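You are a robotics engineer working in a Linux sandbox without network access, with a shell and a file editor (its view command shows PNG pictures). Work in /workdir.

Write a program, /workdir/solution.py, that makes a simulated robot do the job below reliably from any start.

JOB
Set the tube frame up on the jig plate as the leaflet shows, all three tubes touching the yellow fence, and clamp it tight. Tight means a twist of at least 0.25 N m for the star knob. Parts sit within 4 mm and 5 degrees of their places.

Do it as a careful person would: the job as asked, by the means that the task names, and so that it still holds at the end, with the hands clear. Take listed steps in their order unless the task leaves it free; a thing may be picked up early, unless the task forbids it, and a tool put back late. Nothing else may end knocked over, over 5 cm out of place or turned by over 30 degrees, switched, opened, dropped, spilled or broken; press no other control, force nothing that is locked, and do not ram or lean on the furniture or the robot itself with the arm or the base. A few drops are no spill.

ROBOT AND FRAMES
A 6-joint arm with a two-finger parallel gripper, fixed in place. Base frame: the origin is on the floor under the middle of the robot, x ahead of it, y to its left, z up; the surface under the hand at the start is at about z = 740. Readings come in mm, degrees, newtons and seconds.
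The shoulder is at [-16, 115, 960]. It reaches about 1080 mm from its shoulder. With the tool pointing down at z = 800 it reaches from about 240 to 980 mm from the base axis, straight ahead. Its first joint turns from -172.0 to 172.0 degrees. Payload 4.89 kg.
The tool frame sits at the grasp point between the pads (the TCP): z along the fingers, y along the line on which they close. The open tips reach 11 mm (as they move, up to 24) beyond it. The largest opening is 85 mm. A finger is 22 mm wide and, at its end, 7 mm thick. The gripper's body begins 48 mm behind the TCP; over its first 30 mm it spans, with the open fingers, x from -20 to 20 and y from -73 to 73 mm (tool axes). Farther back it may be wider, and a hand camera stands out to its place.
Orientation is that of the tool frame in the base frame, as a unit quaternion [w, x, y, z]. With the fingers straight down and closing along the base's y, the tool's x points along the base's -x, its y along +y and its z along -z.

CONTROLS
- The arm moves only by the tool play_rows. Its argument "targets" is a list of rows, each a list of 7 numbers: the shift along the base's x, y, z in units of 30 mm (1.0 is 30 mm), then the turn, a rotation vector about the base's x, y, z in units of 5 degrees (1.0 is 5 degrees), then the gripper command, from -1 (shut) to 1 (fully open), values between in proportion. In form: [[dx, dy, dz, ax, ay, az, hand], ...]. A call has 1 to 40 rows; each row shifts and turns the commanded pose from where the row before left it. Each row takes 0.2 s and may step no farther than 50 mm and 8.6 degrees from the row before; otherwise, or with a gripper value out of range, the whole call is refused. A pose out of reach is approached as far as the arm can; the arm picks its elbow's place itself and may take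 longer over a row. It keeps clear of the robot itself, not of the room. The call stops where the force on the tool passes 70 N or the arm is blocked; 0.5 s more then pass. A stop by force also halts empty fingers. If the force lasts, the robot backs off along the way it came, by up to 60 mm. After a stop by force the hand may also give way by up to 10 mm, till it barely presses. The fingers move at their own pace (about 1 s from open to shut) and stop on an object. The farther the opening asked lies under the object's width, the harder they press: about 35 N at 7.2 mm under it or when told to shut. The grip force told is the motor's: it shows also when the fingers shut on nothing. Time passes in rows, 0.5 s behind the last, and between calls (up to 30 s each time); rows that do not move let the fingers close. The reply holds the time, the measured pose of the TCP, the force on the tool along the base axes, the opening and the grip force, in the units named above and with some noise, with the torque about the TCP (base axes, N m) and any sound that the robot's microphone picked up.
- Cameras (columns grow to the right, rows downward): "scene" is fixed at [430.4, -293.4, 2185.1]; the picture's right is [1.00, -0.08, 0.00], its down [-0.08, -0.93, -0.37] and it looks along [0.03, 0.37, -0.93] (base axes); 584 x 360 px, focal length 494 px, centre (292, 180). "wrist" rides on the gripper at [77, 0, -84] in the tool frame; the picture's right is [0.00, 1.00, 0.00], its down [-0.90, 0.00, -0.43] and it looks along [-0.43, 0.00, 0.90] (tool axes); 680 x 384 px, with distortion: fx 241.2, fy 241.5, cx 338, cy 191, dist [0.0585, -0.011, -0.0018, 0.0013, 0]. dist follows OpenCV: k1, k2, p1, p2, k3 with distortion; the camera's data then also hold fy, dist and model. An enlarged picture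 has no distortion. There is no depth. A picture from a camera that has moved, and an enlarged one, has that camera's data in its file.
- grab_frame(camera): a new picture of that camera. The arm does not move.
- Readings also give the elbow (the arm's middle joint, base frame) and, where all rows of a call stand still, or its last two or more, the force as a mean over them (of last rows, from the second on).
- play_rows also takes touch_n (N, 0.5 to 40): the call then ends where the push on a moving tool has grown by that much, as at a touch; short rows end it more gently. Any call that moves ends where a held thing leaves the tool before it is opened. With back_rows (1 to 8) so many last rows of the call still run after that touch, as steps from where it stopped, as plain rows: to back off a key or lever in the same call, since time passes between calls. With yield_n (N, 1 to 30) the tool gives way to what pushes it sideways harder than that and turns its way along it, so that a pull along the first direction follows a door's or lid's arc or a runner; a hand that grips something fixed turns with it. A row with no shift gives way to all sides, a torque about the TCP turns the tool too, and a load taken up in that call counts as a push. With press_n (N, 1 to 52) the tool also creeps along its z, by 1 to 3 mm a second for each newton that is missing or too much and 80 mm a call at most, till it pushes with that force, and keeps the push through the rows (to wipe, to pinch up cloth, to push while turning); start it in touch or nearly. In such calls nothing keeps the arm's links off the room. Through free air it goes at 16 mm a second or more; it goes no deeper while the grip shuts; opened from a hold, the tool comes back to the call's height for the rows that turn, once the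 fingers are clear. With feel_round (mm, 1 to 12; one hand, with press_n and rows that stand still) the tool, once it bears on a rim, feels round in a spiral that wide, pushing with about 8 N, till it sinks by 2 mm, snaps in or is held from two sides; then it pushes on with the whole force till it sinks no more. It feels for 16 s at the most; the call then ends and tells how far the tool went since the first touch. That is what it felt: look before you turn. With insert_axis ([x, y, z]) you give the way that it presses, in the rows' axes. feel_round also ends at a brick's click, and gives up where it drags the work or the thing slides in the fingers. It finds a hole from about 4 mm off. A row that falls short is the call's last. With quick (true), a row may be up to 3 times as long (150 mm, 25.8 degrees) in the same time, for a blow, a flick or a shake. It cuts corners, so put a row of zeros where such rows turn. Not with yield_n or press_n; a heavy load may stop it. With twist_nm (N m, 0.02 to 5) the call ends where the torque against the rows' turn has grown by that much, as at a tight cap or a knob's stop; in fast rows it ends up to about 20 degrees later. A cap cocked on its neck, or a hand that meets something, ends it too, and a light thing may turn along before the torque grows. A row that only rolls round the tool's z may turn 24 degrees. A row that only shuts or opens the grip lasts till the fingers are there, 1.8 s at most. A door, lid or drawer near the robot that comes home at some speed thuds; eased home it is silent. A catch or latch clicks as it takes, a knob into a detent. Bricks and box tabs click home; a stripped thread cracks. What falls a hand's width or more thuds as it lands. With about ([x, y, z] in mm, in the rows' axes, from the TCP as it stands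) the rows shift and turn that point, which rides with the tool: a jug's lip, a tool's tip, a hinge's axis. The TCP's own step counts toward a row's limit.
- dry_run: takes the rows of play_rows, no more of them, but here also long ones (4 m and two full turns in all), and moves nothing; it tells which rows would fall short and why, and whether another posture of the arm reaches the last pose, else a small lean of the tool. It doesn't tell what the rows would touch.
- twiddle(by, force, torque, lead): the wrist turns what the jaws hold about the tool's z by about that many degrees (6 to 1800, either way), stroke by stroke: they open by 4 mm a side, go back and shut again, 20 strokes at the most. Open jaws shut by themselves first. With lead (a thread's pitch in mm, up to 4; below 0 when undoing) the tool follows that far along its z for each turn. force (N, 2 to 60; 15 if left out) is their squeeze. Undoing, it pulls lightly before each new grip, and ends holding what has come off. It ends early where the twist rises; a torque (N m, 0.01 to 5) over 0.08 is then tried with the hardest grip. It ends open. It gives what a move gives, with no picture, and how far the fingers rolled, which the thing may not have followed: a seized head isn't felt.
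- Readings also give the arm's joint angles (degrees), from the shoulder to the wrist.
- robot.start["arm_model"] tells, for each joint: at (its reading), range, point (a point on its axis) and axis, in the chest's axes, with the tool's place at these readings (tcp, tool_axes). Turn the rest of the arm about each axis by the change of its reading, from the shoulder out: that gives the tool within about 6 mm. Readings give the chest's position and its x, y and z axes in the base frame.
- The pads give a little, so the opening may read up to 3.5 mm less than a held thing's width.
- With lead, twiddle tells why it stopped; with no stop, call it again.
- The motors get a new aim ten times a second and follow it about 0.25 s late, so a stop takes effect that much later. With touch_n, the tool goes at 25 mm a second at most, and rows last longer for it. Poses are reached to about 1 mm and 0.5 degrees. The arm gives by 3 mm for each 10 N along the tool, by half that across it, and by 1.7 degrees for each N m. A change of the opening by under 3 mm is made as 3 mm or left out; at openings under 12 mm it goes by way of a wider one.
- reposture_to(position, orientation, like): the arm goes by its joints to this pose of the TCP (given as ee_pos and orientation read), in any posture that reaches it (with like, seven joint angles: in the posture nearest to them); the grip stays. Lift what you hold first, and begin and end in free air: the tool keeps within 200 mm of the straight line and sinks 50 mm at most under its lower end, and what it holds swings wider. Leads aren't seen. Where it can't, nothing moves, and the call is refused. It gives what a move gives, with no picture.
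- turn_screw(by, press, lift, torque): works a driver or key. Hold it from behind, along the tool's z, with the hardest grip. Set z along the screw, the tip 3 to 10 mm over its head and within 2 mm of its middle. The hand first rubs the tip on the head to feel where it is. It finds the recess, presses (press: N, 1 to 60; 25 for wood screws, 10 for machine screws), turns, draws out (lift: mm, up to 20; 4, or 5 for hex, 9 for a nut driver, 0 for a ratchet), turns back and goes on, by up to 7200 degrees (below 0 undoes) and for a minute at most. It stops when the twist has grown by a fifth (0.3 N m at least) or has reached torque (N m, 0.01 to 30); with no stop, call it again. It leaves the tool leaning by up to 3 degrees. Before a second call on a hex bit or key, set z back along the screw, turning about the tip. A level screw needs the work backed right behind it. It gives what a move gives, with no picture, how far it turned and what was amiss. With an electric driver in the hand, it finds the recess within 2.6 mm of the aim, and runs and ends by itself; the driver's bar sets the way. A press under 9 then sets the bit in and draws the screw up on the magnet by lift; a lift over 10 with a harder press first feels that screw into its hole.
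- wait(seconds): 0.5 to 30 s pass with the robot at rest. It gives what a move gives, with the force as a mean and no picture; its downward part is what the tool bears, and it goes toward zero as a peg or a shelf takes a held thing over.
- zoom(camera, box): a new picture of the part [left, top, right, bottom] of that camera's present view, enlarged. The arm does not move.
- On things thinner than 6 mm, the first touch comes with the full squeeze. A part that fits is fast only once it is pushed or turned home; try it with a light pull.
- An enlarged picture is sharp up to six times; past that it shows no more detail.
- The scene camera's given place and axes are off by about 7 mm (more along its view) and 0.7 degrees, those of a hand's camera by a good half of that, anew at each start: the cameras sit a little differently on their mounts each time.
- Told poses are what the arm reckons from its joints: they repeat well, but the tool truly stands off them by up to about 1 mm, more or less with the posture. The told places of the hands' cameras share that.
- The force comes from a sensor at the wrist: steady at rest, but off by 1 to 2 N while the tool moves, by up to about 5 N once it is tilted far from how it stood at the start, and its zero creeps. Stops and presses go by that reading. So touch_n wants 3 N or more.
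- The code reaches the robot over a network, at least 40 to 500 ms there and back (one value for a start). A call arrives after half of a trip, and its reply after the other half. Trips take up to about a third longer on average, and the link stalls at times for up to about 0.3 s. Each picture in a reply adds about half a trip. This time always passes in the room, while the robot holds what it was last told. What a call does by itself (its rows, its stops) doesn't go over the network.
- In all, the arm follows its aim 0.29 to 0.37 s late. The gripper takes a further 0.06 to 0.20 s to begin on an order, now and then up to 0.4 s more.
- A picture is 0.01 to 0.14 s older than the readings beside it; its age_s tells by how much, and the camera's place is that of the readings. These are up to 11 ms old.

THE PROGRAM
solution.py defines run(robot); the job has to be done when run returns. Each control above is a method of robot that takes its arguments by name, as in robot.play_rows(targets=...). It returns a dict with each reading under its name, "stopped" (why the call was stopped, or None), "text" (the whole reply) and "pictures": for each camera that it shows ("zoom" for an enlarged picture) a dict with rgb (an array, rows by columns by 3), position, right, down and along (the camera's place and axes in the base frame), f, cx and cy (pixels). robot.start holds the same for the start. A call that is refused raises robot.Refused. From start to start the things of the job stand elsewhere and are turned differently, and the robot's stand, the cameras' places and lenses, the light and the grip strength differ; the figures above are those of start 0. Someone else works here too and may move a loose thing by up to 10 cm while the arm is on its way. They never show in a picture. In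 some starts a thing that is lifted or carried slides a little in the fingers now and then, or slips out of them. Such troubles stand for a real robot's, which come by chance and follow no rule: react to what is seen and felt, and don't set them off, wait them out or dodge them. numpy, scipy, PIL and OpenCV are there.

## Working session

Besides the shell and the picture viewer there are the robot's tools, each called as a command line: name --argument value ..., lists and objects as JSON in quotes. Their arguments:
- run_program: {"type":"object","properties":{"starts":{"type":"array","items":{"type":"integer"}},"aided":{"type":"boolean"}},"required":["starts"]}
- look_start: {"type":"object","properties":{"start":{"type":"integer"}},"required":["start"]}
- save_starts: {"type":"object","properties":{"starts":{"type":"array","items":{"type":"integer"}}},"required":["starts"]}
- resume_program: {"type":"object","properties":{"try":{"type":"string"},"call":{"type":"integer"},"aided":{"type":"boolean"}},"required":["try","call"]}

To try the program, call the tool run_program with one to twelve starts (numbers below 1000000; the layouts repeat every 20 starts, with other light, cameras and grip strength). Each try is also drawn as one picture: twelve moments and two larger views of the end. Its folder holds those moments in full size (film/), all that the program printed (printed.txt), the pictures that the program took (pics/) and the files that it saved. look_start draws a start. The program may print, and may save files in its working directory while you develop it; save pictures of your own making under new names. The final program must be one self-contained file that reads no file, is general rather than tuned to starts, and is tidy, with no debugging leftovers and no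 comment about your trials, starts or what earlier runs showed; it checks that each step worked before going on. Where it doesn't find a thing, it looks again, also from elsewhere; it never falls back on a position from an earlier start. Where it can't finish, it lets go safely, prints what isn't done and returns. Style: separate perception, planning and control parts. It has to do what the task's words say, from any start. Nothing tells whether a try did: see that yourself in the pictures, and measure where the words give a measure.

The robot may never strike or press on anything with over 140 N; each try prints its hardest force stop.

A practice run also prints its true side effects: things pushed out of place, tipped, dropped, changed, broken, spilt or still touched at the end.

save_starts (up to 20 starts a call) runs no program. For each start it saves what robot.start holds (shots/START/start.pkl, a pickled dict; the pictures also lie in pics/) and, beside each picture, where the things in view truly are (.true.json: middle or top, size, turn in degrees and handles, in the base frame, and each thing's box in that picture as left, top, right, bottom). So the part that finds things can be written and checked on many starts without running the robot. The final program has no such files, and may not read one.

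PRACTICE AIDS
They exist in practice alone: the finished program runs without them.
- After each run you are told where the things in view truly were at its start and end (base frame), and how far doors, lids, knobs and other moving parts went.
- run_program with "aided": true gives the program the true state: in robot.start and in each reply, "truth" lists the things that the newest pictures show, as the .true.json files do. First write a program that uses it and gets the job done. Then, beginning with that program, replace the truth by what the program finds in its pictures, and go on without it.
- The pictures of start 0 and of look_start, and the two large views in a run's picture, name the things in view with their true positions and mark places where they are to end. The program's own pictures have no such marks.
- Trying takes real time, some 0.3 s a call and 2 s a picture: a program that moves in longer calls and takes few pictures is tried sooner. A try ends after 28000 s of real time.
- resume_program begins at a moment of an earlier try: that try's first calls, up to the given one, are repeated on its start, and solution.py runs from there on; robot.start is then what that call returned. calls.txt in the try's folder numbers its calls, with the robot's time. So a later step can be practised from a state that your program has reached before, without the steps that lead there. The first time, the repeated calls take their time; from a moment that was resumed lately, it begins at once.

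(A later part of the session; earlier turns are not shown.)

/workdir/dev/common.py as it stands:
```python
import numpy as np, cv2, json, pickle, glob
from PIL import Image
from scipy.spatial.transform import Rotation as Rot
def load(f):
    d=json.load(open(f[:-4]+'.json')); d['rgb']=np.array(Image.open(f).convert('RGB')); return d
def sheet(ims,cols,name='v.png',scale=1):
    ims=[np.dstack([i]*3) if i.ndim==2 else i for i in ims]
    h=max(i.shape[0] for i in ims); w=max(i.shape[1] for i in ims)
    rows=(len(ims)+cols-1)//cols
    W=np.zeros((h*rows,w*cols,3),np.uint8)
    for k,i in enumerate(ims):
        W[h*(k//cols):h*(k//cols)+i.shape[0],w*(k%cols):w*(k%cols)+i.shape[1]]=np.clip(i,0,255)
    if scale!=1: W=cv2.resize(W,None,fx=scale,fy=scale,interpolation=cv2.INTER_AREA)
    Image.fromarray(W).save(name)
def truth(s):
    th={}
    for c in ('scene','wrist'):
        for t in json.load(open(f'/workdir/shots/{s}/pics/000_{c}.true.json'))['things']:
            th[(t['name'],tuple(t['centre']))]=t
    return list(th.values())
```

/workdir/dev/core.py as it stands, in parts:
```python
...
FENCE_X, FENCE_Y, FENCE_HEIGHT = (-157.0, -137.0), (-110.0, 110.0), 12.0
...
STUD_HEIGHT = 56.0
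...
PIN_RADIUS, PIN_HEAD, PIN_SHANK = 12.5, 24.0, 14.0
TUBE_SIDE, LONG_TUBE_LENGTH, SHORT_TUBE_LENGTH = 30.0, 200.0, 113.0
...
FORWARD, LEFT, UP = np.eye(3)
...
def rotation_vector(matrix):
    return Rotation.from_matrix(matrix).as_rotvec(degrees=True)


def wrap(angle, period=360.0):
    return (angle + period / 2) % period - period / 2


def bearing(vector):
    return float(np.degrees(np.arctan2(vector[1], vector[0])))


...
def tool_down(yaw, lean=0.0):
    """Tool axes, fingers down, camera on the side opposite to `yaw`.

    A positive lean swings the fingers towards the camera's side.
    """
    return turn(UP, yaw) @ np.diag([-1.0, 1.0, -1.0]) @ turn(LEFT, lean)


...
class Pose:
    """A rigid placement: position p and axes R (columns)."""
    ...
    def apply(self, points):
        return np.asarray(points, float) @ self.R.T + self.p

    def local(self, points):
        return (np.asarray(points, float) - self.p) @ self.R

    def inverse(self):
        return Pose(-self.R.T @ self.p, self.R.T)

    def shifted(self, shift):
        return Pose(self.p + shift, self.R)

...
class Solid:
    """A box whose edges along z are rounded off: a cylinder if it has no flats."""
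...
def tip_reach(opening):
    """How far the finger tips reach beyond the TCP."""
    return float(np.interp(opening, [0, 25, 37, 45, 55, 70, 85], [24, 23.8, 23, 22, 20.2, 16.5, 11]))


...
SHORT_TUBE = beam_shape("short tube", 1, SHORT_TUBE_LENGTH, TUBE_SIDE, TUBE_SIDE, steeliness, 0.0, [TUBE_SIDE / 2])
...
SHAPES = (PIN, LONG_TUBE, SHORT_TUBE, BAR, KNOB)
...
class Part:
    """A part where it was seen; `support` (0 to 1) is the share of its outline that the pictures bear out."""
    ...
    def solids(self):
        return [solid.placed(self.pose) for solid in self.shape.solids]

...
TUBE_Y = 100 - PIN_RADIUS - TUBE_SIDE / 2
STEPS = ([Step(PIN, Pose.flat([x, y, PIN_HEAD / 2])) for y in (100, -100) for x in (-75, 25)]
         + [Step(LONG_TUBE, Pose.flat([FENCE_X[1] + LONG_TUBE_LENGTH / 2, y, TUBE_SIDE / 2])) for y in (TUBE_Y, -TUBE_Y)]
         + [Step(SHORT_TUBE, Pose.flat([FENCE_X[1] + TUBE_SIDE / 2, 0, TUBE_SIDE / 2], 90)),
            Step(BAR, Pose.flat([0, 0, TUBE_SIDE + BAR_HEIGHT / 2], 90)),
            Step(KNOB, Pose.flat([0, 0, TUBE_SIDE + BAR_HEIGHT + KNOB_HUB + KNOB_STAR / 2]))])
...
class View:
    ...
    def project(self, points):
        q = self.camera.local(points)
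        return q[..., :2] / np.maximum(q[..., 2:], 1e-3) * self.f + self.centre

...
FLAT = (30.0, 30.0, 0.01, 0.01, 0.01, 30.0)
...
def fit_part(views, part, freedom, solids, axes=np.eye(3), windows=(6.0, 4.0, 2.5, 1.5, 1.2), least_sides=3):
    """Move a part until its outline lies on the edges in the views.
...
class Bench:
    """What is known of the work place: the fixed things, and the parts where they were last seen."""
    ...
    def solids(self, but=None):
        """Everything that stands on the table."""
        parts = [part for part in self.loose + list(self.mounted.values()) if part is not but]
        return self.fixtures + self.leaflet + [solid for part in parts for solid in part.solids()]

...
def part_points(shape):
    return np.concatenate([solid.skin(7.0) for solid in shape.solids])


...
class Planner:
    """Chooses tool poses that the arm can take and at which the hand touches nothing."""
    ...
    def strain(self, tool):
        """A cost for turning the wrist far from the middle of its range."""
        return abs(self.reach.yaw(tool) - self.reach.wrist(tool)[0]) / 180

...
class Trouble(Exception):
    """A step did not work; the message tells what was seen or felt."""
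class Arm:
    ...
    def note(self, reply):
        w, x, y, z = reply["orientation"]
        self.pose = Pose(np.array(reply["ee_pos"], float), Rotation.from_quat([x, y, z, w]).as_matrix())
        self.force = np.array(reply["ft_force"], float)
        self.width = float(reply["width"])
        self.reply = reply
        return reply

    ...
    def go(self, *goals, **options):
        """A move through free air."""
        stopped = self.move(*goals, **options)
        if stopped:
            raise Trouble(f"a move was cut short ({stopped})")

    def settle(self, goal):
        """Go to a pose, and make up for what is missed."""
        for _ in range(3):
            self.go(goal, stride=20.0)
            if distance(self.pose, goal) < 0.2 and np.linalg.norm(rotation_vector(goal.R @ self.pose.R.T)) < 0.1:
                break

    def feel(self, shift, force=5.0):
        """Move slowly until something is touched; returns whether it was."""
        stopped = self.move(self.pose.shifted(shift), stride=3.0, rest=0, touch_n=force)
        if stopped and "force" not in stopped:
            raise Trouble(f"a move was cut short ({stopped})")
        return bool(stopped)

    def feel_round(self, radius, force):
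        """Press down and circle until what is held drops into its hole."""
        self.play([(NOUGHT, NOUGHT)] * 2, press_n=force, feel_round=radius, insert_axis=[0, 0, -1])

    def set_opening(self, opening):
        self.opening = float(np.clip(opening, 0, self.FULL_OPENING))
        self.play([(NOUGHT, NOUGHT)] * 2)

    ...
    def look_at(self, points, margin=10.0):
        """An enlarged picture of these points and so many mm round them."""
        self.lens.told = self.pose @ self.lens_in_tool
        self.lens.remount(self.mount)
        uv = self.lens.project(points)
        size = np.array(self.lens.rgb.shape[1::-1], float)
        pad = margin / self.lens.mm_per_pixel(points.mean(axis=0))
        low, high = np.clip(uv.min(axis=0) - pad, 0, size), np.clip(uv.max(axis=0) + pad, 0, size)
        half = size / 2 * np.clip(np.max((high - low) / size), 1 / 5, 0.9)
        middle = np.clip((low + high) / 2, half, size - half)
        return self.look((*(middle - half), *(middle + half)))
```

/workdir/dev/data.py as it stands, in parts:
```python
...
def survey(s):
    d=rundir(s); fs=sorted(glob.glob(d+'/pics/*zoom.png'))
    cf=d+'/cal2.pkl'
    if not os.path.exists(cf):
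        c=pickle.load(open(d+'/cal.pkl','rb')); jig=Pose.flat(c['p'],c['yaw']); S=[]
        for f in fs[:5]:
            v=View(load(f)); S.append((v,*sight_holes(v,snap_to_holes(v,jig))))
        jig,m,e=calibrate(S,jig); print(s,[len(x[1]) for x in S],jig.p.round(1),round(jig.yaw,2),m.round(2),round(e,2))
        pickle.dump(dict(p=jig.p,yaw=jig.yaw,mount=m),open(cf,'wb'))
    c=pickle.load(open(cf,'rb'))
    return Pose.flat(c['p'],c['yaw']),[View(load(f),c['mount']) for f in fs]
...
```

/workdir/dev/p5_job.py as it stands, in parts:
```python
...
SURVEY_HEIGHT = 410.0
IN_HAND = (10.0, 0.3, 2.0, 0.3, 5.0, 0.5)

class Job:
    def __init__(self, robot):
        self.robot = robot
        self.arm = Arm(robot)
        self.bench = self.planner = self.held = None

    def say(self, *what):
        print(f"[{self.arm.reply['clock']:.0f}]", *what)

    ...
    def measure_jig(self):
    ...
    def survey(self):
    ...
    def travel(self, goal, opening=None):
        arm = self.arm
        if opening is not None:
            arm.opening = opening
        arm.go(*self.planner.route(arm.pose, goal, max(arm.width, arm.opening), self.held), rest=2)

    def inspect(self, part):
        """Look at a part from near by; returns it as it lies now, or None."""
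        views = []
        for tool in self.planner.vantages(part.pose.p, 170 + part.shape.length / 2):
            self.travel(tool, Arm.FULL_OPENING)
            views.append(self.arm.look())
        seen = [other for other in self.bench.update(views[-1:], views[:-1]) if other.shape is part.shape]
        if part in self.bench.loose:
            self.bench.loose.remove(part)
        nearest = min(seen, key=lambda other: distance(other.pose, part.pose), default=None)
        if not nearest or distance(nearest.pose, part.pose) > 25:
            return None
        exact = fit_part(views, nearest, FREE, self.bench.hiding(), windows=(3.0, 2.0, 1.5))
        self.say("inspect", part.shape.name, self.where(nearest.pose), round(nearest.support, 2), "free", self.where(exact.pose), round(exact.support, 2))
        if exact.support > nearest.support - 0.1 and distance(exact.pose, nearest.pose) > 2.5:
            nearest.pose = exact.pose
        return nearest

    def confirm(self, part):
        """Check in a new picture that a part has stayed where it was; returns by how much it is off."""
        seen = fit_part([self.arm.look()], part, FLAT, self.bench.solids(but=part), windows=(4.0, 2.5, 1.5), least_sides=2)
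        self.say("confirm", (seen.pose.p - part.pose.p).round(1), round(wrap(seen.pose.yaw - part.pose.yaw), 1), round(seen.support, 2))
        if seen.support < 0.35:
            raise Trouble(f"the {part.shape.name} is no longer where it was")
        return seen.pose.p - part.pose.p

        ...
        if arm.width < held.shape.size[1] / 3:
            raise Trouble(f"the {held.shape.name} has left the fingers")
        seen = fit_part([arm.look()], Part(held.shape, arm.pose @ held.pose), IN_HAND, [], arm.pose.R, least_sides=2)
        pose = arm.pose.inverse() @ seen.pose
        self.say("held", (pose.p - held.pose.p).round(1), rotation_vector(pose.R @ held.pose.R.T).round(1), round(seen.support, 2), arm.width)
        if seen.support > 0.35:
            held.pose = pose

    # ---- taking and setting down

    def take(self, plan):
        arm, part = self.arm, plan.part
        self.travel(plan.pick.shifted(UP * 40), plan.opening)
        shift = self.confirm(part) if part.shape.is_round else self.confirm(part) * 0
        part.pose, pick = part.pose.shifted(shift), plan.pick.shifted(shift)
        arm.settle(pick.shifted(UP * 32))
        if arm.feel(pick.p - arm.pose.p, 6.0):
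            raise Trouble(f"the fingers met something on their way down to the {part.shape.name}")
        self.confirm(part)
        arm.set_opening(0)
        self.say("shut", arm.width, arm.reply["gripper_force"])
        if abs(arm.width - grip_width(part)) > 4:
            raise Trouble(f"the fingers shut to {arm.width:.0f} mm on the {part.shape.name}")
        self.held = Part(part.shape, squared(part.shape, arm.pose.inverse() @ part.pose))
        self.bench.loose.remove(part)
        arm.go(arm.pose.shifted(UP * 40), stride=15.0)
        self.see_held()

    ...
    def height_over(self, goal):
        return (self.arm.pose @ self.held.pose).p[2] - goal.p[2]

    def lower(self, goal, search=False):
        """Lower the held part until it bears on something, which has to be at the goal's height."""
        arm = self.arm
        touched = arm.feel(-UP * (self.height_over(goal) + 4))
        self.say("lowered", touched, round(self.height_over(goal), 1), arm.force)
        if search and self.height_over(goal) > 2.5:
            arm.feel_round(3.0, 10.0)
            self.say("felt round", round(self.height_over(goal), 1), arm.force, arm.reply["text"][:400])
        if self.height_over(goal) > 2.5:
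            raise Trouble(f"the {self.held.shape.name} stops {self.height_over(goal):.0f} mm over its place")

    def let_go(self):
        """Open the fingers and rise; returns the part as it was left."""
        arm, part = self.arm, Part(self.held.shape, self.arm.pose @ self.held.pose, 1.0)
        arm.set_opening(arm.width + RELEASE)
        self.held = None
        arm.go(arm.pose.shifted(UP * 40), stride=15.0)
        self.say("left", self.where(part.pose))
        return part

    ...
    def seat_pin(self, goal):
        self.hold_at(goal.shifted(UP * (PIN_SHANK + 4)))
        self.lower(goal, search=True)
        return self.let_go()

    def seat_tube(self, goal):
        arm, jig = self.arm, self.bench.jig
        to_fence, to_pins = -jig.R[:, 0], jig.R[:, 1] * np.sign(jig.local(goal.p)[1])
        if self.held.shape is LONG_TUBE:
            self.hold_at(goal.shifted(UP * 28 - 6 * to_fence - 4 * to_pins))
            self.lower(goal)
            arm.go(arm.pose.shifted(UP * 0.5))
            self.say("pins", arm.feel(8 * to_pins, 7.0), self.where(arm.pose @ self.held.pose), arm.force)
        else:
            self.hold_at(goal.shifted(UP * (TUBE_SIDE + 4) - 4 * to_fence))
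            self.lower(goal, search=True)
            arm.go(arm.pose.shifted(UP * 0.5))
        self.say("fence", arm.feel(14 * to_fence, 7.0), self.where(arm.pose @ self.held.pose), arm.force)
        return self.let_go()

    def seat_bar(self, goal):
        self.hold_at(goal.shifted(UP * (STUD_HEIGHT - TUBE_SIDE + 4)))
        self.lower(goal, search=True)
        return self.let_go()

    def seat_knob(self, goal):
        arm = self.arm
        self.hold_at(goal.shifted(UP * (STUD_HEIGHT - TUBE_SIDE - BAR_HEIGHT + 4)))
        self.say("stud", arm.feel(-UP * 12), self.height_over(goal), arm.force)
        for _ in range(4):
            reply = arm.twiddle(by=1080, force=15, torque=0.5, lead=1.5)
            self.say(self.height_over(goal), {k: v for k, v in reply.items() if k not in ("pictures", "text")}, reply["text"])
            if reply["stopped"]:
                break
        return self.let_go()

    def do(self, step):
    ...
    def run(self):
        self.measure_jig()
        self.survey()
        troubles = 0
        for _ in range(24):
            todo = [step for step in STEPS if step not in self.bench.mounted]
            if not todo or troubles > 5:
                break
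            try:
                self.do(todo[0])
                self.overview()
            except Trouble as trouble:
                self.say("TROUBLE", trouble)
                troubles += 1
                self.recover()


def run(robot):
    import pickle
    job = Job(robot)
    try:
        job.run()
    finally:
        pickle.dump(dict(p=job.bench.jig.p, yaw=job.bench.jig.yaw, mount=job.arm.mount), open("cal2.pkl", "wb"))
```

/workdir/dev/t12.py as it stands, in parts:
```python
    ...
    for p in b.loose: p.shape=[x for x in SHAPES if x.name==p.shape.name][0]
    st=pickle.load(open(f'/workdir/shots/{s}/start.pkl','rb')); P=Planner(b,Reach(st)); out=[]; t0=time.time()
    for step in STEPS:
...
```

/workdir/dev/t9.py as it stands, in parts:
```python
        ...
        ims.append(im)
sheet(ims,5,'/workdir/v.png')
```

run_program --starts '[2]'

```text
start 2: the program ran to its end; ended at 600 s after 289 calls; force stops 0; side effects: none; picture: runs/014_start2/film.png
truly, at the start (base frame, mm): stop pin middle [546.0, 34.0, 759.0], turned 150.0 degrees; stop pin middle [364.0, 210.0, 759.0], turned 179.0 degrees; stop pin middle [918.0, -52.0, 759.0], turned 96.0 degrees; stop pin middle [773.0, -13.0, 759.0], turned -114.0 degrees; long square tube middle [303.0, 348.0, 755.0], turned 53.0 degrees; long square tube middle [360.0, 515.0, 755.0], turned -47.0 degrees; short square tube middle [223.0, 437.0, 755.0], turned 52.0 degrees; clamp bar middle [895.0, 159.0, 747.0], turned 69.0 degrees; star knob middle [756.0, 69.0, 755.0], turned -59.0 degrees
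truly, at the end (base frame, mm): stop pin middle [566.0, 361.0, 769.0], turned -162.0 degrees; stop pin middle [495.0, 148.0, 769.0], turned 146.0 degrees; stop pin middle [424.0, 219.0, 769.0], turned 134.0 degrees; stop pin middle [637.0, 290.0, 769.0], turned -84.0 degrees; long square tube middle [572.0, 312.0, 779.0], turned -50.0 degrees; long square tube middle [472.0, 212.0, 779.0], turned 137.0 degrees; short square tube middle [461.0, 323.0, 779.0], turned 45.0 degrees; clamp bar middle [548.0, 237.0, 801.0], turned 135.0 degrees; star knob middle [627.0, 241.0, 809.0], turned -44.0 degrees; leaflet middle [690.0, 557.0, 873.0], turned -38.0 degrees
0.0, -150.0]
the tool went since the first touch: [2.1, 1.8, 
[434] TROUBLE the short tube stops 3 mm over its place
[438] left [-118.5    3.1   17.5] yaw 89.3 tilt 0.3
[445] inspect short tube [-118.4    2.8   15. ] yaw 89.3 tilt 0.0 0.94 free [-118.5    2.8   15. ] yaw 89.2 tilt 0.6 0.94
[452] confirm [0.1 0.2 0. ] 0.1 0.99
[460] confirm [ 0.2  0.2 -0. ] 0.0 0.99
[463] shut 30.0 21.8
[465] held [0.5 0.2 0.7] [0.  1.2 0.1] 0.94 30.0
[469] held [ 0.   0.2 -0.1] [ 0.1  0.5 -0. ] 0.94 30.0
[478] lowered True -0.8 [-0.4  0.1  1.1]
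[481] fence True [-122.1   -0.7   14.3] yaw 89.9 tilt 0.2 [ 1.9 -0.7 -0.3]
[485] left [-122.1   -0.7   14.3] yaw 89.9 tilt 0.2
[495] inspect clamp bar [301.3 190.5 -17. ] yaw -156.3 tilt 0.0 0.99 free [301.4 190.5 -16.9] yaw -156.3 tilt 0.3 0.91
[499] confirm [ 0.  -0.2  0. ] -0.0 0.99
[507] confirm [ 0.1 -0.1  0. ] -0.0 1.0
[509] shut 24.9 21.5
[511] held [-0.   0.6 -0.5] [ 0.1 -0.8  0.3] 0.98 24.9
[517] held [-0.8 -0.2  0.4] [-0.   0.2 -0.2] 0.98 24.9
[526] lowered True 0.1 [ 0.   0.7 -2.7]
[529] left [-0.  -0.1 37.1] yaw -90.1 tilt 0.3
[540] inspect star knob [266.1  28.   -0.5] yaw 45.8 tilt 0.0 0.99 free [266.2  28.1  -1. ] yaw 45.7 tilt 0.9 0.98
[544] confirm [ 0.2 -0.  -0. ] -0.4 0.97
[552] confirm [0.1 0.1 0. ] -0.0 0.99
[555] shut 37.2 21.7
[557] held [ 3.8  0.3 -7.5] [ 0.1 -9.6 -0. ] 0.62 37.2
[562] held [ 0.2 -0.2 -1.6] [ -0.  -14.9   0.1] 0.73 37.2
[569] stud True 8.957106453144434 [ 0.9 -3.8 -5.2]
[592] 10.258496593628138 {'stopped': 'the grip shut on nothing', 'clock': 591.7, 'ee_pos': [559.5, 242.2, 848.7], 'orientation': [-0.209, -0.369, 0.905, 0.026], 'ft_force': [-1.0, -0.5, -1.4], 'mean force': [-0.95, -0.54, -1.39], 'torque': [0.05, -0.07, 0.0], 'width': 0.0, 'gripper_force': 18.0, 'joint angles': [12.4, 31.1, 0.0, 92.0, 98.8, 91.1, -31.8], 'elbow': [272.9, 53.8, 1323.9], 'chest position': [-0.1, -0.0, 959.9], 'chest axes': [[1.0, 0.0, 0.0], [0.0, 1.0, 0.0], [0.0, 0.0, 1.0]], 'fingers rolled': 150.0, 'strokes': 2} clock: 591.7
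ee_pos: [559.5, 242.2, 848.7]
orientation: [-0.209, -0.369, 0.905, 0.026]
ft_force: [-1.0, -0.5, -1.4]
mean force: [-0.95, -0.54, -1.39]
torque: [0.05, -0.07, 0.0]
width: 0.0
gripper_force: 18.0
joint angles: [12.4, 31.1, 0.0, 92.0, 98.8, 91.1, -31.8]
elbow: [272.9, 53.8, 1323.9]
chest position: [-0.1, -0.0, 959.9]
chest axes: [[1.0, 0.0, 0.0], [0.0, 1.0, 0.0], [0.0, 0.0, 1.0]]
fingers rolled: 150.0
strokes: 2
stopped: the grip shut on nothing
[596] left [ 3.1  4.7 77.8] yaw 86.8 tilt 11.9
```

```bash
cd /workdir/runs/014_start2; grep -n "^\[" printed.txt | cut -c1-170 | head -75; grep -A8 "felt round" printed.txt | cut -c1-200 | head -5; ls pics | tail -8
```

```text
1:[32] jig [548.  237.7 764.1] -44.97 7 0.11
2:[54] survey [('st', 0.98), ('lo', 0.97), ('st', 0.96), ('st', 0.96), ('cl', 0.96), ('lo', 0.96), ('st', 0.95), ('sh', 0.93), ('st', 0.87)]
3:[76] inspect stop pin [ 142.3 -145.2    2. ] yaw 45.2 tilt 0.0 0.98 free [ 142.3 -145.2    1.7] yaw 46.7 tilt 0.5 0.97
4:[81] confirm [ 0.1 -0.  -0. ] 0.5 0.98
5:[89] confirm [ 0.2 -0.1 -0. ] 6.8 0.97
6:[92] shut 24.9 22.2
7:[94] held [-0.3  0.2  0.3] [-0.   1.2  0. ] 0.7 24.9
8:[102] held [ 0.4 -0.1 -0.6] [-0.1 -1.6  0. ] 0.69 24.9
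9:[109] lowered True 0.2 [0.5 0.2 0.3]
10:[113] left [-74.7  99.8  12.2] yaw 90.2 tilt 0.1
11:[125] inspect stop pin [336.6 -18.2   2. ] yaw 44.9 tilt 0.0 0.99 free [336.6 -18.2   1.8] yaw 45.3 tilt 0.3 0.98
12:[130] confirm [-0.2 -0.1 -0. ] -2.0 0.98
13:[138] confirm [ 0.5  0.2 -0. ] 10.3 0.96
14:[141] shut 24.4 22.1
15:[143] held [-0.6  0.1  0. ] [ 0.   0.4 -0. ] 0.72 24.4
16:[149] held [ 0.6 -0.1  2.2] [-0.   0.2  0. ] 0.67 24.4
17:[155] lowered True 13.6 [-0.9 -1.5 -2. ]
18:[163] felt round 1.5 [ 0.4  0.4 -0.6] clock: 162.8
30:[166] left [25.5 98.8 13.5] yaw 75.5 tilt 1.0
31:[182] inspect stop pin [466.2  56.7   2. ] yaw 45.7 tilt 0.0 0.96 free [466.2  56.7   1.9] yaw 44.2 tilt 0.3 0.94
32:[187] confirm [ 0.3  0.2 -0. ] 1.6 0.98
33:[195] confirm [ 0.2 -0.2 -0. ] 17.7 0.96
34:[198] shut 24.9 22.5
35:[199] held [-0.3  0.2  0.4] [ 0.   1.2 -0. ] 0.69 24.9
36:[207] held [-1.2 -0.   1.9] [ 0.   0.6 -0. ] 0.66 24.9
37:[214] lowered True -1.8 [1.  0.  0.9]
38:[218] left [-74.7 -99.7  10.2] yaw 74.8 tilt 0.1
39:[228] inspect stop pin [-110.9 -148.9    2. ] yaw 43.5 tilt 0.0 0.98 free [-111.  -148.9    2. ] yaw 44.2 tilt 0.6 0.96
40:[233] confirm [0.1 0.1 0. ] 0.5 0.98
41:[241] confirm [-0.1 -0.1 -0. ] -8.9 0.95
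42:[243] shut 24.9 21.4
43:[245] held [-0.3 -0.   1. ] [ 0.1 -0.4 -0. ] 0.68 24.9
44:[251] held [-0.3  0.4  1.6] [ 0.   1.3 -0. ] 0.82 24.9
45:[258] lowered True 10.6 [ 0.8  0.  -0.7]
46:[261] felt round -2.5 [0.6 0.3 0.5] clock: 260.8
58:[264] left [ 25.9 -99.8   9.5] yaw 0.3 tilt 0.6
59:[274] inspect long tube [-250.9  -94.4   -9. ] yaw 98.0 tilt 0.0 0.97 free [-250.8  -94.4   -9.2] yaw 98.0 tilt 0.5 0.6
60:[280] confirm [ 0.   0.3 -0. ] 0.1 0.99
61:[288] confirm [-0.1  0.1 -0. ] 0.1 0.98
62:[290] shut 30.0 22.0
63:[292] held [-0.3  0.2  0.1] [ 0.1 -0.9  0.1] 0.98 30.0
64:[299] held [-0.4  0.2 -0. ] [0.  0.4 0.1] 0.99 30.0
65:[307] lowered True -0.1 [-0.6  0.3  0.5]
66:[310] pins True [-31.5  72.8  15. ] yaw -0.3 tilt 0.5 [-0.6 -0.3 -2. ]
67:[312] fence True [-34.8  72.8  15.3] yaw -0.3 tilt 0.4 [ 0.6 -0.7 -2.4]
68:[316] left [-34.8  72.8  15.3] yaw -0.3 tilt 0.4
69:[327] inspect long tube [-329.5   64.    -9. ] yaw 177.7 tilt 0.0 0.87 free [-329.5   64.4   -9.7] yaw 177.7 tilt 0.8 0.91
70:[335] confirm [-0.1  0.3 -0. ] 0.0 0.99
71:[343] confirm [-0.1 -0.1 -0. ] 0.1 0.92
72:[345] shut 30.0 21.8
73:[347] held [-1.1 -0.3  0.5] [-0.1 -0.4 -0.2] 0.98 30.0
74:[356] held [-3.5  0.5 -0.6] [ 0.1 -0.1  0.6] 0.3 30.0
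75:[364] lowered True -0.6 [ 0.2  0.6 -0.2]
76:[367] pins False [-30.5 -74.2  15.1] yaw 0.2 tilt 0.5 [ 4.  5. -1.]
77:[369] fence True [-34.8 -72.3  16.4] yaw -0.1 tilt 0.9 [4.4 7.2 1.3]
78:[373] left [-34.8 -72.3  16.4] yaw -0.1 tilt 0.9
79:[385] inspect short tube [-371.1  -87.9   -9. ] yaw 97.4 tilt 0.0 0.94 free [-371.2  -87.8   -9.5] yaw 97.4 tilt 0.5 0.97
80:[390] confirm [-0.1 -0.1  0. ] 0.0 1.0
81:[398] confirm [-0.  -0.1 -0. ] 0.1 0.98
82:[401] shut 30.0 22.1
83:[403] held [-0.3  0.4  0.7] [0.1 0.6 0.4] 0.92 30.0
84:[408] held [ 0.6 -0.2  0.4] [-0.   1.3 -0.3] 0.92 30.0
85:[417] lowered True 2.9 [0.  0.2 1.1]
86:[434] felt round 2.5 [-0.3  0.2  7.6] clock: 434.4
98:[434] TROUBLE the short tube stops 3 mm over its place
99:[438] left [-118.5    3.1   17.5] yaw 89.3 tilt 0.3
100:[445] inspect short tube [-118.4    2.8   15. ] yaw 89.3 tilt 0.0 0.94 free [-118.5    2.8   15. ] yaw 89.2 tilt 0.6 0.94
101:[452] confirm [0.1 0.2 0. ] 0.1 0.99
102:[460] confirm [ 0.2  0.2 -0. ] 0.0 0.99
103:[463] shut 30.0 21.8
104:[465] held [0.5 0.2 0.7] [0.  1.2 0.1] 0.94 30.0
105:[469] held [ 0.   0.2 -0.1] [ 0.1  0.5 -0. ] 0.94 30.0
106:[478] lowered True -0.8 [-0.4  0.1  1.1]
107:[481] fence True [-122.1   -0.7   14.3] yaw 89.9 tilt 0.2 [ 1.9 -0.7 -0.3]
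108:[485] left [-122.1   -0.7   14.3] yaw 89.9 tilt 0.2
[163] felt round 1.5 [ 0.4  0.4 -0.6] clock: 162.8
ee_pos: [634.7, 289.2, 794.1]
orientation: [0.015, -0.137, 0.99, 0.004]
ft_force: [0.4, 0.4, -0.6]
mean force: [-0.89, -1.59, 4.89]
314_zoom.json
314_zoom.png
317_zoom.json
317_zoom.png
320_zoom.json
320_zoom.png
331_zoom.json
331_zoom.png
```

View /workdir/runs/014_start2/film.png

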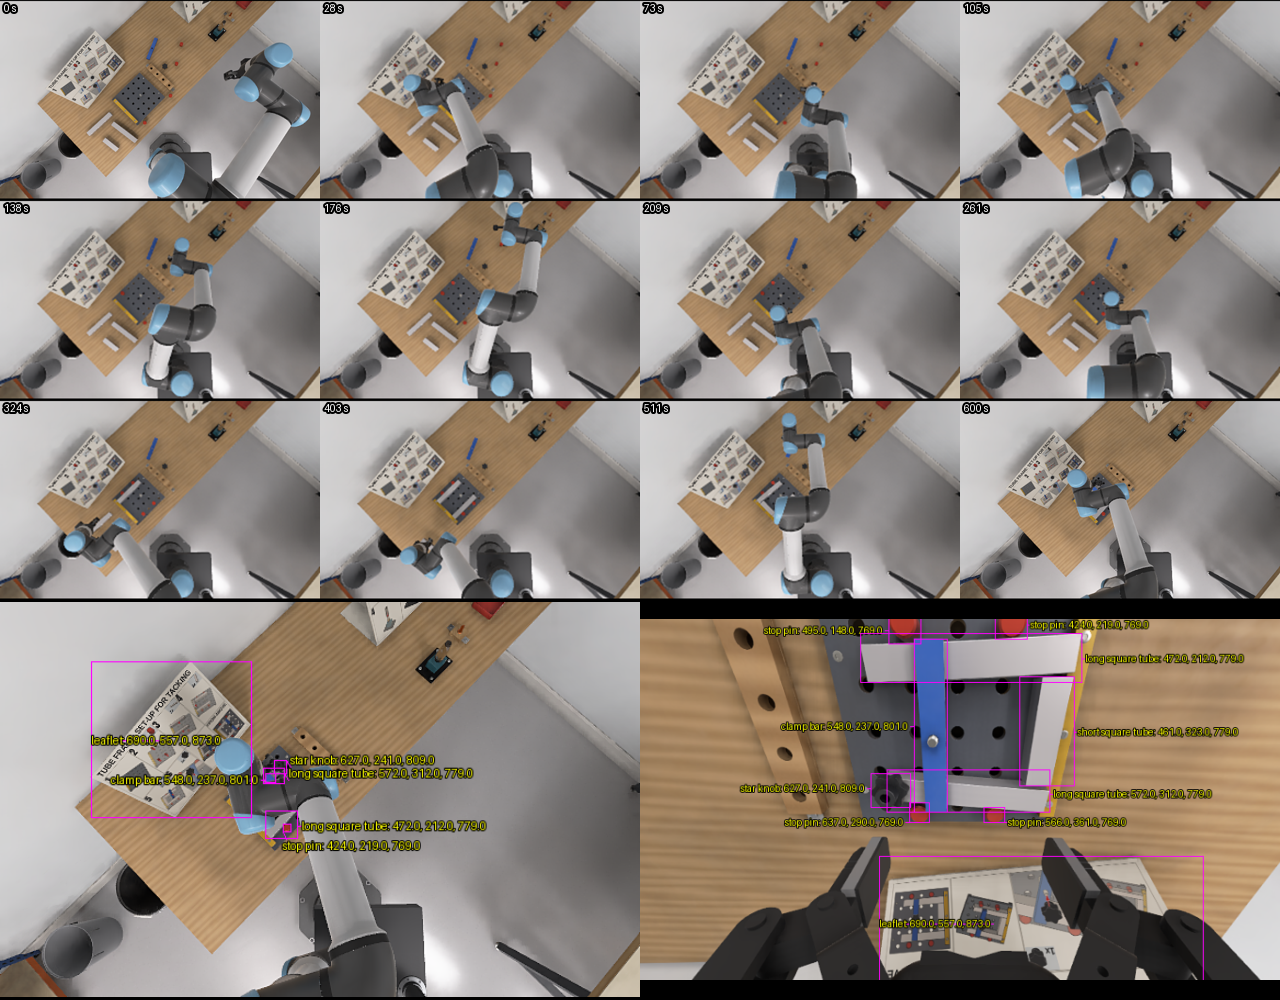

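```bash
cd /workdir/runs/014_start2; head -c 600 calls.txt; echo; tail -42 calls.txt | cut -c1-150; ls pics/*.png | wc -l; cat > /workdir/dev/show.py <<'E'
from common import *
import sys
# show.py run first count step cols scale
d=glob.glob(f'/workdir/runs/{sys.argv[1]}')[0]; fs=sorted(glob.glob(d+'/pics/*zoom.png'))
sel=eval(sys.argv[2]); cols=int(sys.argv[3]) if len(sys.argv)>3 else 4; sc=float(sys.argv[4]) if len(sys.argv)>4 else .5
ims=[]
for k in sel:
    im=load(fs[k])['rgb'].copy(); cv2.putText(im,f'{k%len(fs)}:{fs[k][-12:-9]}',(5,30),0,1,(255,255,0),2); ims.append(im)
sheet(ims,cols,'/workdir/v.png',sc)
E
cd /workdir/dev; python3 show.py 014_start2 "range(-36,0)" 6 0.36
```

```text
1 1.2 s play_rows
2 5.5 s play_rows
3 5.9 s zoom
4 7.8 s play_rows
5 8.1 s zoom
6 10.6 s play_rows
7 11.0 s zoom
8 14.1 s play_rows
9 14.4 s zoom
10 18.5 s play_rows
11 18.9 s zoom
12 22.4 s play_rows
13 22.8 s zoom
14 27.8 s play_rows
15 28.2 s zoom
16 31.5 s play_rows
17 31.9 s zoom
18 36.4 s play_rows
19 36.8 s zoom
20 39.4 s play_rows
21 39.8 s zoom
22 43.4 s play_rows
23 43.9 s zoom
24 46.5 s play_rows
25 46.9 s zoom
26 50.7 s play_rows
27 51.1 s zoom
28 53.8 s play_rows
29 54.1 s zoom
30 72.9 s play_rows
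31 73.3 s zoom
32 76.1 s play_rows
33 76.5 s zoom
34 81.2 s play_rows
35 81.6 s zoom
248 507.0 s play_rows
249 507.4 s zoom
250 509.4 s play_rows
251 511.3 s play_rows
252 511.6 s zoom
253 515.5 s play_rows
254 517.3 s play_rows
255 517.7 s zoom
256 519.3 s play_rows
257 520.8 s play_rows
258 522.2 s play_rows
259 525.7 s play_rows
260 527.5 s play_rows
261 529.4 s play_rows
262 532.6 s play_rows
263 533.0 s zoom
264 536.8 s play_rows
265 537.2 s zoom
266 540.1 s play_rows
267 540.5 s zoom
268 544.4 s play_rows
269 544.8 s zoom
270 546.4 s play_rows
271 547.8 s play_rows
272 549.2 s play_rows
273 552.4 s play_rows
274 552.9 s zoom
275 554.9 s play_rows
276 556.8 s play_rows
277 557.2 s zoom
278 560.6 s play_rows
279 562.5 s play_rows
280 562.9 s zoom
281 564.7 s play_rows
282 566.1 s play_rows
283 567.5 s play_rows
284 569.2 s play_rows
285 591.7 s twiddle
286 593.7 s play_rows
287 595.5 s play_rows
288 599.4 s play_rows
289 599.8 s zoom
85
```

View /workdir/v.png

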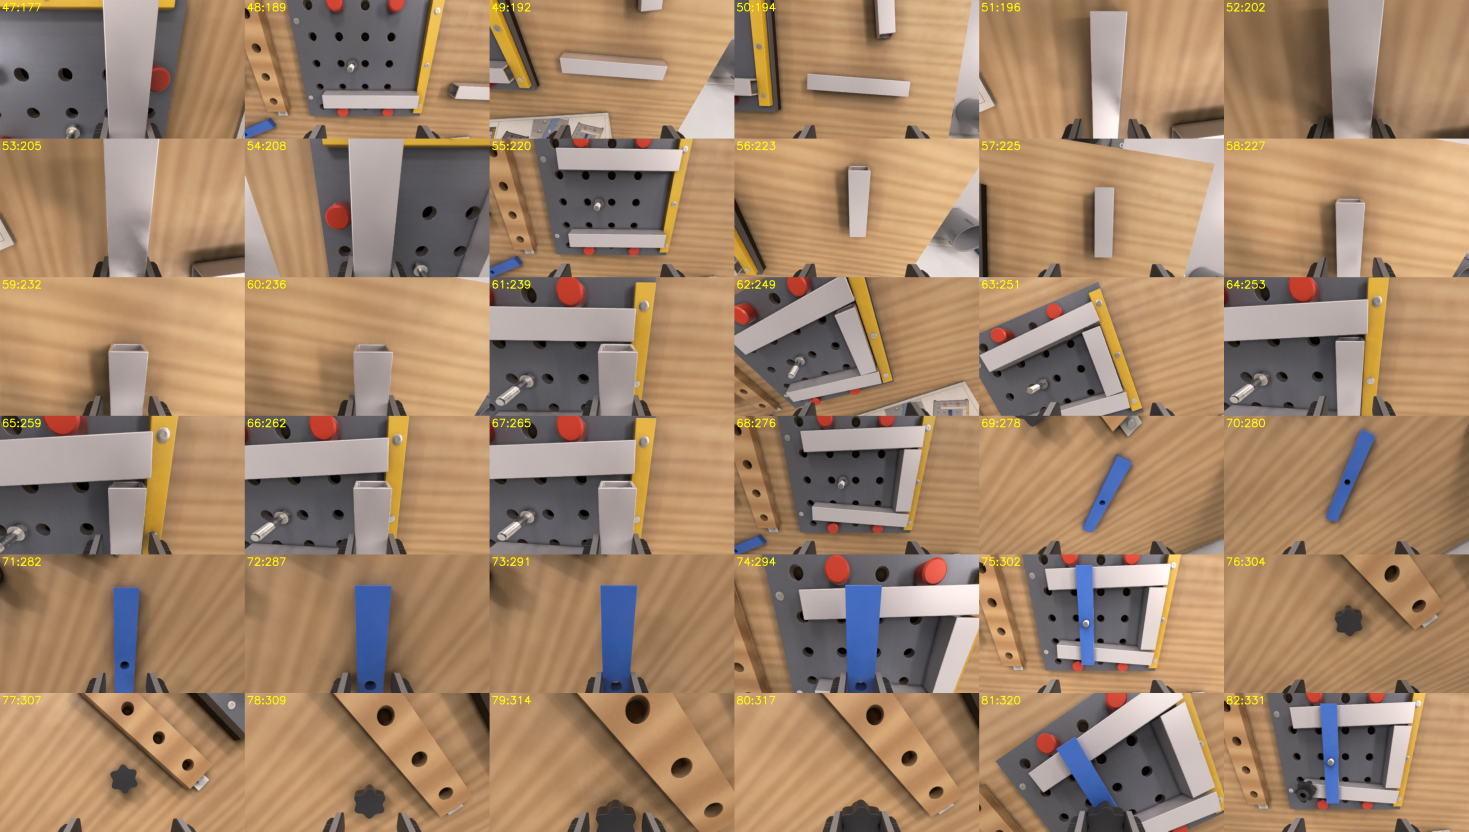

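```bash
cd /workdir/dev && python3 - <<'E'
s=open('p5_job.py').read()
old=s[s.index('    def confirm(self'):s.index('    # ---- taking and setting down')]
new='''    def close_up(self, part):
        return self.arm.look_at(part.pose.apply(part_points(part.shape)))

    def confirm(self, part):
        """Check in a new picture that a part has stayed where it was; returns where exactly it is."""
        seen = fit_part([self.close_up(part)], part, FLAT, self.bench.solids(but=part), windows=(4.0, 2.5, 1.5), least_sides=2)
        self.say("confirm", (seen.pose.p - part.pose.p).round(1), round(wrap(seen.pose.yaw - part.pose.yaw), 1), round(seen.support, 2))
        if seen.support < 0.35:
            raise Trouble(f"the {part.shape.name} is no longer where it was")
        return seen.pose

    def sight_held(self, pose, freedom=IN_HAND):
        """The held part in the tool frame as a new picture shows it, starting from a guess."""
        arm = self.arm
        part = Part(self.held.shape, arm.pose @ pose)
        seen = fit_part([self.close_up(part)], part, freedom, [], arm.pose.R, least_sides=2)
        return Part(part.shape, arm.pose.inverse() @ seen.pose, seen.support)

    def see_held(self):
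        """Follow the part if it has slid between the fingers."""
        arm, held = self.arm, self.held
        if arm.width < held.shape.size[1] / 3:
            raise Trouble(f"the {held.shape.name} has left the fingers")
        seen = self.sight_held(self.sighted)
        slide = seen.pose @ self.sighted.inverse()
        points = held.pose.apply(held.shape.hull)
        moved = np.linalg.norm(slide.apply(points) - points, axis=1).max()
        self.say("held", (seen.pose.p - self.sighted.p).round(1), rotation_vector(slide.R).round(1), round(seen.support, 2), round(moved, 1), arm.width)
        if seen.support > 0.35 and moved > 1.2:
            held.pose, self.sighted = slide @ held.pose, seen.pose

'''
s=s.replace(old,new)
s=s.replace("self.bench = self.planner = self.held = None","self.bench = self.planner = self.held = self.sighted = None")
s=s.replace("IN_HAND = (10.0, 0.3, 2.0, 0.3, 5.0, 0.5)","IN_HAND = (5.0, 0.3, 5.0, 0.3, 5.0, 0.5)")
s=s.replace('''        shift = self.confirm(part) if part.shape.is_round else self.confirm(part) * 0
''','''        shift = self.confirm(part).p - part.pose.p
''')
s=s.replace('''        arm.settle(pick.shifted(UP * 32))
''','''        arm.go(pick.shifted(UP * 32))
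''')
s=s.replace('''        self.confirm(part)
        arm.set_opening(0)''','''        part.pose = Pose(self.confirm(part).p, part.pose.R)
        arm.set_opening(0)''')
s=s.replace('''        self.bench.loose.remove(part)
        arm.go(arm.pose.shifted(UP * 40), stride=15.0)
        self.see_held()
''','''        self.bench.loose.remove(part)
        seen = self.sight_held(self.held.pose)
        self.sighted = seen.pose
        self.say("ref", (seen.pose.p - self.held.pose.p).round(1), rotation_vector(seen.pose.R @ self.held.pose.R.T).round(1), round(seen.support, 2))
        arm.go(arm.pose.shifted(UP * 40), stride=15.0)
        self.see_held()
''')
old=s[s.index('    def lower(self'):s.index('    def let_go')]
new='''    def lower(self, goal, rim=None):
        """Lower the held part onto its goal; if it catches on a rim so much higher, feel for the way in."""
        arm = self.arm
        touched = arm.feel(-UP * (self.height_over(goal) + 5))
        self.say("lowered", touched, round(self.height_over(goal), 1), arm.force)
        if rim and self.height_over(goal) > rim / 2:
            arm.feel_round(3.0, 10.0)
            self.say("felt round", round(self.height_over(goal), 1), arm.force, arm.reply["text"].splitlines()[-2:])
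        if self.height_over(goal) > 6:
            raise Trouble(f"the {self.held.shape.name} stops {self.height_over(goal):.0f} mm over its place")

'''
s=s.replace(old,new)
s=s.replace('''(PIN_SHANK + 4)))
        self.lower(goal, search=True)''','''(PIN_SHANK + 4)))
        self.lower(goal, rim=PIN_SHANK)''')
s=s.replace('''4 * to_fence))
            self.lower(goal, search=True)''','''4 * to_fence))
            self.lower(goal, rim=TUBE_SIDE)''')
s=s.replace("self.lower(goal, search=True)","self.lower(goal, rim=STUD_HEIGHT - TUBE_SIDE)")
s=s.replace('''{k: v for k, v in reply.items() if k not in ("pictures", "text")}, reply["text"])''','''reply["text"].splitlines()[3:8], reply["text"].splitlines()[13:])''')
s=s.replace('''    def seat_bar(self''','''    def press_home(self, face, way):
        """Push a tube with the shut fingers' edge, at a point of its face, until it stops; returns how far off that is."""
        arm, jig = self.arm, self.bench.jig
        face, way = jig.apply(face), jig.R @ way
        yaw = min(bearing(way), bearing(-way), key=lambda yaw: self.planner.strain(Pose(face, tool_down(yaw))))
        home = Pose(face - way * 11 + UP * (tip_reach(0) + 3), tool_down(yaw))
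        start = home.shifted(-way * 12)
        self.travel(start.shifted(UP * 40), 0.0)
        if arm.feel(start.p - arm.pose.p, 6.0):
            raise Trouble("the fingers met something on their way down beside a tube")
        touched = arm.feel(way * 16, 6.0)
        off = float((home.p - arm.pose.p) @ way)
        self.say("pressed", touched, round(off, 1), arm.force)
        arm.go(arm.pose.shifted(-way * 5), arm.pose.shifted(UP * 40 - way * 5), stride=15.0)
        return off

    def square_up(self):
        for side in (1, -1):
            self.press_home([-25, side * (TUBE_Y - TUBE_SIDE / 2), 0], LEFT * side)
        for y, length in ((-TUBE_Y, LONG_TUBE_LENGTH), (0, TUBE_SIDE), (TUBE_Y, LONG_TUBE_LENGTH)):
            self.press_home([FENCE_X[1] + length, y, 0], -FORWARD)

    def seat_bar(self''')
s=s.replace('''                self.do(todo[0])
''','''                self.do(todo[0])
                if todo[0].shape is SHORT_TUBE and todo[0] in self.bench.mounted:
                    self.square_up()
''')
s=s.replace('''        self.measure_jig()
        self.survey()
        troubles = 0
''','''        self.measure_jig()
        self.survey()
        self.work()

    def work(self):
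        troubles = 0
''')
s=s[:s.index("def run(robot):")]+'''def run(robot):
    Job(robot).run()
'''
open('p5_job.py','w').write(s)
s=open('p4_arm.py').read()
s=s.replace('''        uv = self.lens.project(points)
''','''        uv = self.lens.project(points[self.lens.camera.local(points)[:, 2] > 20])
''')
s=s.replace("np.max((high - low) / size), 1 / 5, 0.9)","np.max((high - low) / size), 1 / 5, 0.99)")
open('p4_arm.py','w').write(s)
E
cat > dev_tail.py <<'E'


# ---- practice only
import pickle, os, types
class Counting:
    def __init__(self, robot, n=0): self.r, self.n, self.start = robot, n, robot.start
    def __getattr__(self, k):
        f = getattr(self.r, k)
        if k == 'Refused': return f
        def g(**a):
            self.n += 1
            return f(**a)
        return g
def dump_state(job):
    b = job.bench; P = lambda p: (p.shape.name, p.pose.p, p.pose.R, p.support)
    S = lambda s: (s.pose.p, s.pose.R, s.half, s.radius)
    st = dict(jig=(b.jig.p, b.jig.R), table=b.table, leaflet=[S(s) for s in b.leaflet], loose=[P(p) for p in b.loose],
              mounted={STEPS.index(k): P(p) for k, p in b.mounted.items()}, mount=job.arm.mount, opening=job.arm.opening)
    pickle.dump(st, open(f'state_{job.robot.n:03d}.pkl', 'wb'))
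def load_state(job, f):
    st = pickle.load(open(f, 'rb')); N = {s.name: s for s in SHAPES}
    P = lambda t: Part(N[t[0]], Pose(t[1], t[2]), t[3])
    b = job.bench = Bench(Pose(*st['jig'])); b.table = st['table']; b.leaflet = [Solid(Pose(s[0], s[1]), s[2], s[3]) for s in st['leaflet']]
    b.loose = [P(t) for t in st['loose']]; b.mounted = {STEPS[k]: P(t) for k, t in st['mounted'].items()}
    job.arm.mount = st['mount']; job.arm.opening = st['opening']; job.planner = Planner(b, job.arm.reach)
_do = Job.do
def _dev_do(self, step):
    dump_state(self); self.say('== step', STEPS.index(step), step.shape.name, 'call', self.robot.n); _do(self, step)
Job.do = _dev_do
def run(robot):
    if robot.start['clock'] < 0.5:
        pickle.dump({k: v for k, v in robot.start.items()}, open('start.pkl', 'wb'))
        Job(Counting(robot)).run()
        return
    d, n = open('/workdir/dev/resume.txt').read().split()
    c = Counting(robot, int(n)); c.start = pickle.load(open(f'/workdir/runs/{d}/start.pkl', 'rb'))
    pickle.dump(c.start, open('start.pkl', 'wb'))
    job = Job(c); job.arm.note(robot.start); load_state(job, f'/workdir/runs/{d}/state_{int(n):03d}.pkl')
    if os.path.exists('/workdir/dev/hook.py'):
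        exec(open('/workdir/dev/hook.py').read(), globals(), dict(job=job))
    else:
        job.work()
E
cat > mk.sh <<'E'
cd /workdir/dev
cat p0_head.py p1_view.py p2_parts.py p3_plan.py p3b_plan.py p4_arm.py p5_job.py > core.py
if [ "$1" = final ]; then cp core.py ../solution.py; else cat core.py dev_tail.py > ../solution.py; fi
cd ..; python3 -c "import solution"
E
sh mk.sh
```

```text
(no output)
```

run_program --starts '[2]'

```text
start 2: the program ran to its end; ended at 805 s after 321 calls; force stops 0; side effects: none; picture: runs/015_start2/film.png
truly, at the start (base frame, mm): stop pin middle [546.0, 34.0, 759.0], turned 150.0 degrees; stop pin middle [364.0, 210.0, 759.0], turned 179.0 degrees; stop pin middle [918.0, -52.0, 759.0], turned 96.0 degrees; stop pin middle [773.0, -13.0, 759.0], turned -114.0 degrees; long square tube middle [303.0, 348.0, 755.0], turned 53.0 degrees; long square tube middle [360.0, 515.0, 755.0], turned -47.0 degrees; short square tube middle [223.0, 437.0, 755.0], turned 52.0 degrees; clamp bar middle [895.0, 159.0, 747.0], turned 69.0 degrees; star knob middle [756.0, 69.0, 755.0], turned -59.0 degrees
truly, at the end (base frame, mm): stop pin middle [424.0, 219.0, 769.0], turned 163.0 degrees; stop pin middle [494.0, 149.0, 769.0], turned 146.0 degrees; stop pin middle [566.0, 361.0, 769.0], turned 132.0 degrees; stop pin middle [636.0, 290.0, 769.0], turned -85.0 degrees; long square tube middle [573.0, 315.0, 779.0], turned -45.0 degrees; long square tube middle [470.0, 212.0, 779.0], turned 135.0 degrees; short square tube middle [462.0, 323.0, 779.0], turned 45.0 degrees; clamp bar middle [548.0, 238.0, 801.0], turned 135.0 degrees; star knob middle [548.0, 237.0, 823.0], turned 124.0 degrees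; leaflet middle [690.0, 557.0, 873.0], turned -38.0 degrees
  59.5] yaw 94.3 tilt 0.6
[424] == step 6 short tube call 218
[431] TROUBLE the short tube is no longer where it was
[437] == step 6 short tube call 224
[443] inspect short tube [-354.6  -77.5   -9. ] yaw 96.5 tilt 0.0 0.98 free [-354.5  -77.4   -9.1] yaw 96.5 tilt 0.3 0.96
[448] confirm [ 0.   0.1 -0. ] 0.1 0.98
[453] confirm [ 0.1 -0.1 -0. ] 0.1 0.96
[455] shut 30.0 22.1
[455] ref [-0.3  0.1  0.4] [ 0.  -0.1 -0.2] 0.96
[458] held [ 0.3  0.4 -0.2] [ 0.1 -0.1  0. ] 0.94 0.6 30.0
[463] held [ 0.2  0.5 -0.3] [0.1 0.1 0.1] 0.84 0.8 30.0
[472] lowered True -0.2 [0.3 0.7 0.9]
[475] fence True [-121.7    0.4   15.1] yaw 90.0 tilt 0.1 [ 1.4 -1.2 -1.3]
[479] left [-121.7    0.4   15.1] yaw 90.0 tilt 0.1
[488] pressed True 0.1 [-1.1 -0.4  0.2]
[498] pressed True -1.2 [1.4 1.6 0.2]
[511] pressed True 0.3 [1.1 0.3 0.1]
[522] pressed True 0.4 [ 0.9 -0.2  0.2]
[533] pressed True 0.6 [ 1.1  0.2 -0.4]
[539] == step 7 clamp bar call 270
[546] inspect clamp bar [301.1 190.6 -17. ] yaw -156.3 tilt 0.0 0.97 free [301.2 190.8 -17.6] yaw -156.3 tilt 0.1 0.95
[550] confirm [-0.2 -0.4 -0. ] -0.1 0.97
[556] confirm [0.2 0.1 0. ] -0.0 0.99
[558] shut 24.9 22.0
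[558] ref [-0.   0.6 -0.4] [ 0.1 -0.1  0.1] 0.95
[560] held [ 0.4 -0.3  0.9] [-0.   0.4 -0. ] 0.98 1.5 24.9
[566] held [-0.4 -0.1  3.2] [-0.   0.6 -0. ] 0.98 4.1 24.9
[575] lowered True -0.5 [ 0.   0.8 -1.4]
[578] left [-0.2 -0.  36.5] yaw -90.0 tilt 0.2
[582] == step 8 star knob call 294
[589] inspect star knob [265.9  28.1  -0.5] yaw 45.5 tilt 0.0 0.97 free [266.   28.3  -1.2] yaw 45.6 tilt 1.6 0.97
[593] confirm [ 0.2  0.3 -0. ] -0.1 0.96
[598] confirm [ 0.2 -0.1 -0. ] -0.0 0.94
[601] shut 37.5 21.9
[601] ref [ 2.7  0.1 -2.4] [-0. -1. -0.] 0.24
[604] held [-2.4  0.4  2.4] [ 0.   2.2 -0. ] 0.47 4.2 37.5
[609] held [-0.2  0.1 -0.3] [ 0.   0.6 -0.1] 0.46 0.6 37.5
[616] stud True 9.205897963894472 [0.3 1.1 1. ]
[684] 4.877380547989674 ['ft_force: [0.4, 0.7, -0.3]', 'mean force: [0.31, 0.8, -0.27]', 'torque: [-0.09, 0.06, 0.0]', 'width: 55.7', 'gripper_force: 0.0'] ['strokes: 7']
[750] 0.17016934296998443 ['ft_force: [0.7, 0.8, 0.3]', 'mean force: [0.51, 0.69, 0.13]', 'torque: [-0.1, 0.11, 0.0]', 'width: 55.7', 'gripper_force: 0.1'] ['strokes: 6']
[798] -1.1904516237165126 ['ft_force: [0.8, 0.7, -0.1]', 'mean force: [0.69, 0.78, -0.01]', 'torque: [-0.11, 0.11, 0.0]', 'width: 55.7', 'gripper_force: 0.1'] ['strokes: 5', 'stopped: the twist at the wrist rose to the torque asked for']
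[801] left [ 2.2  2.3 66.3] yaw 48.3 tilt 0.5
```

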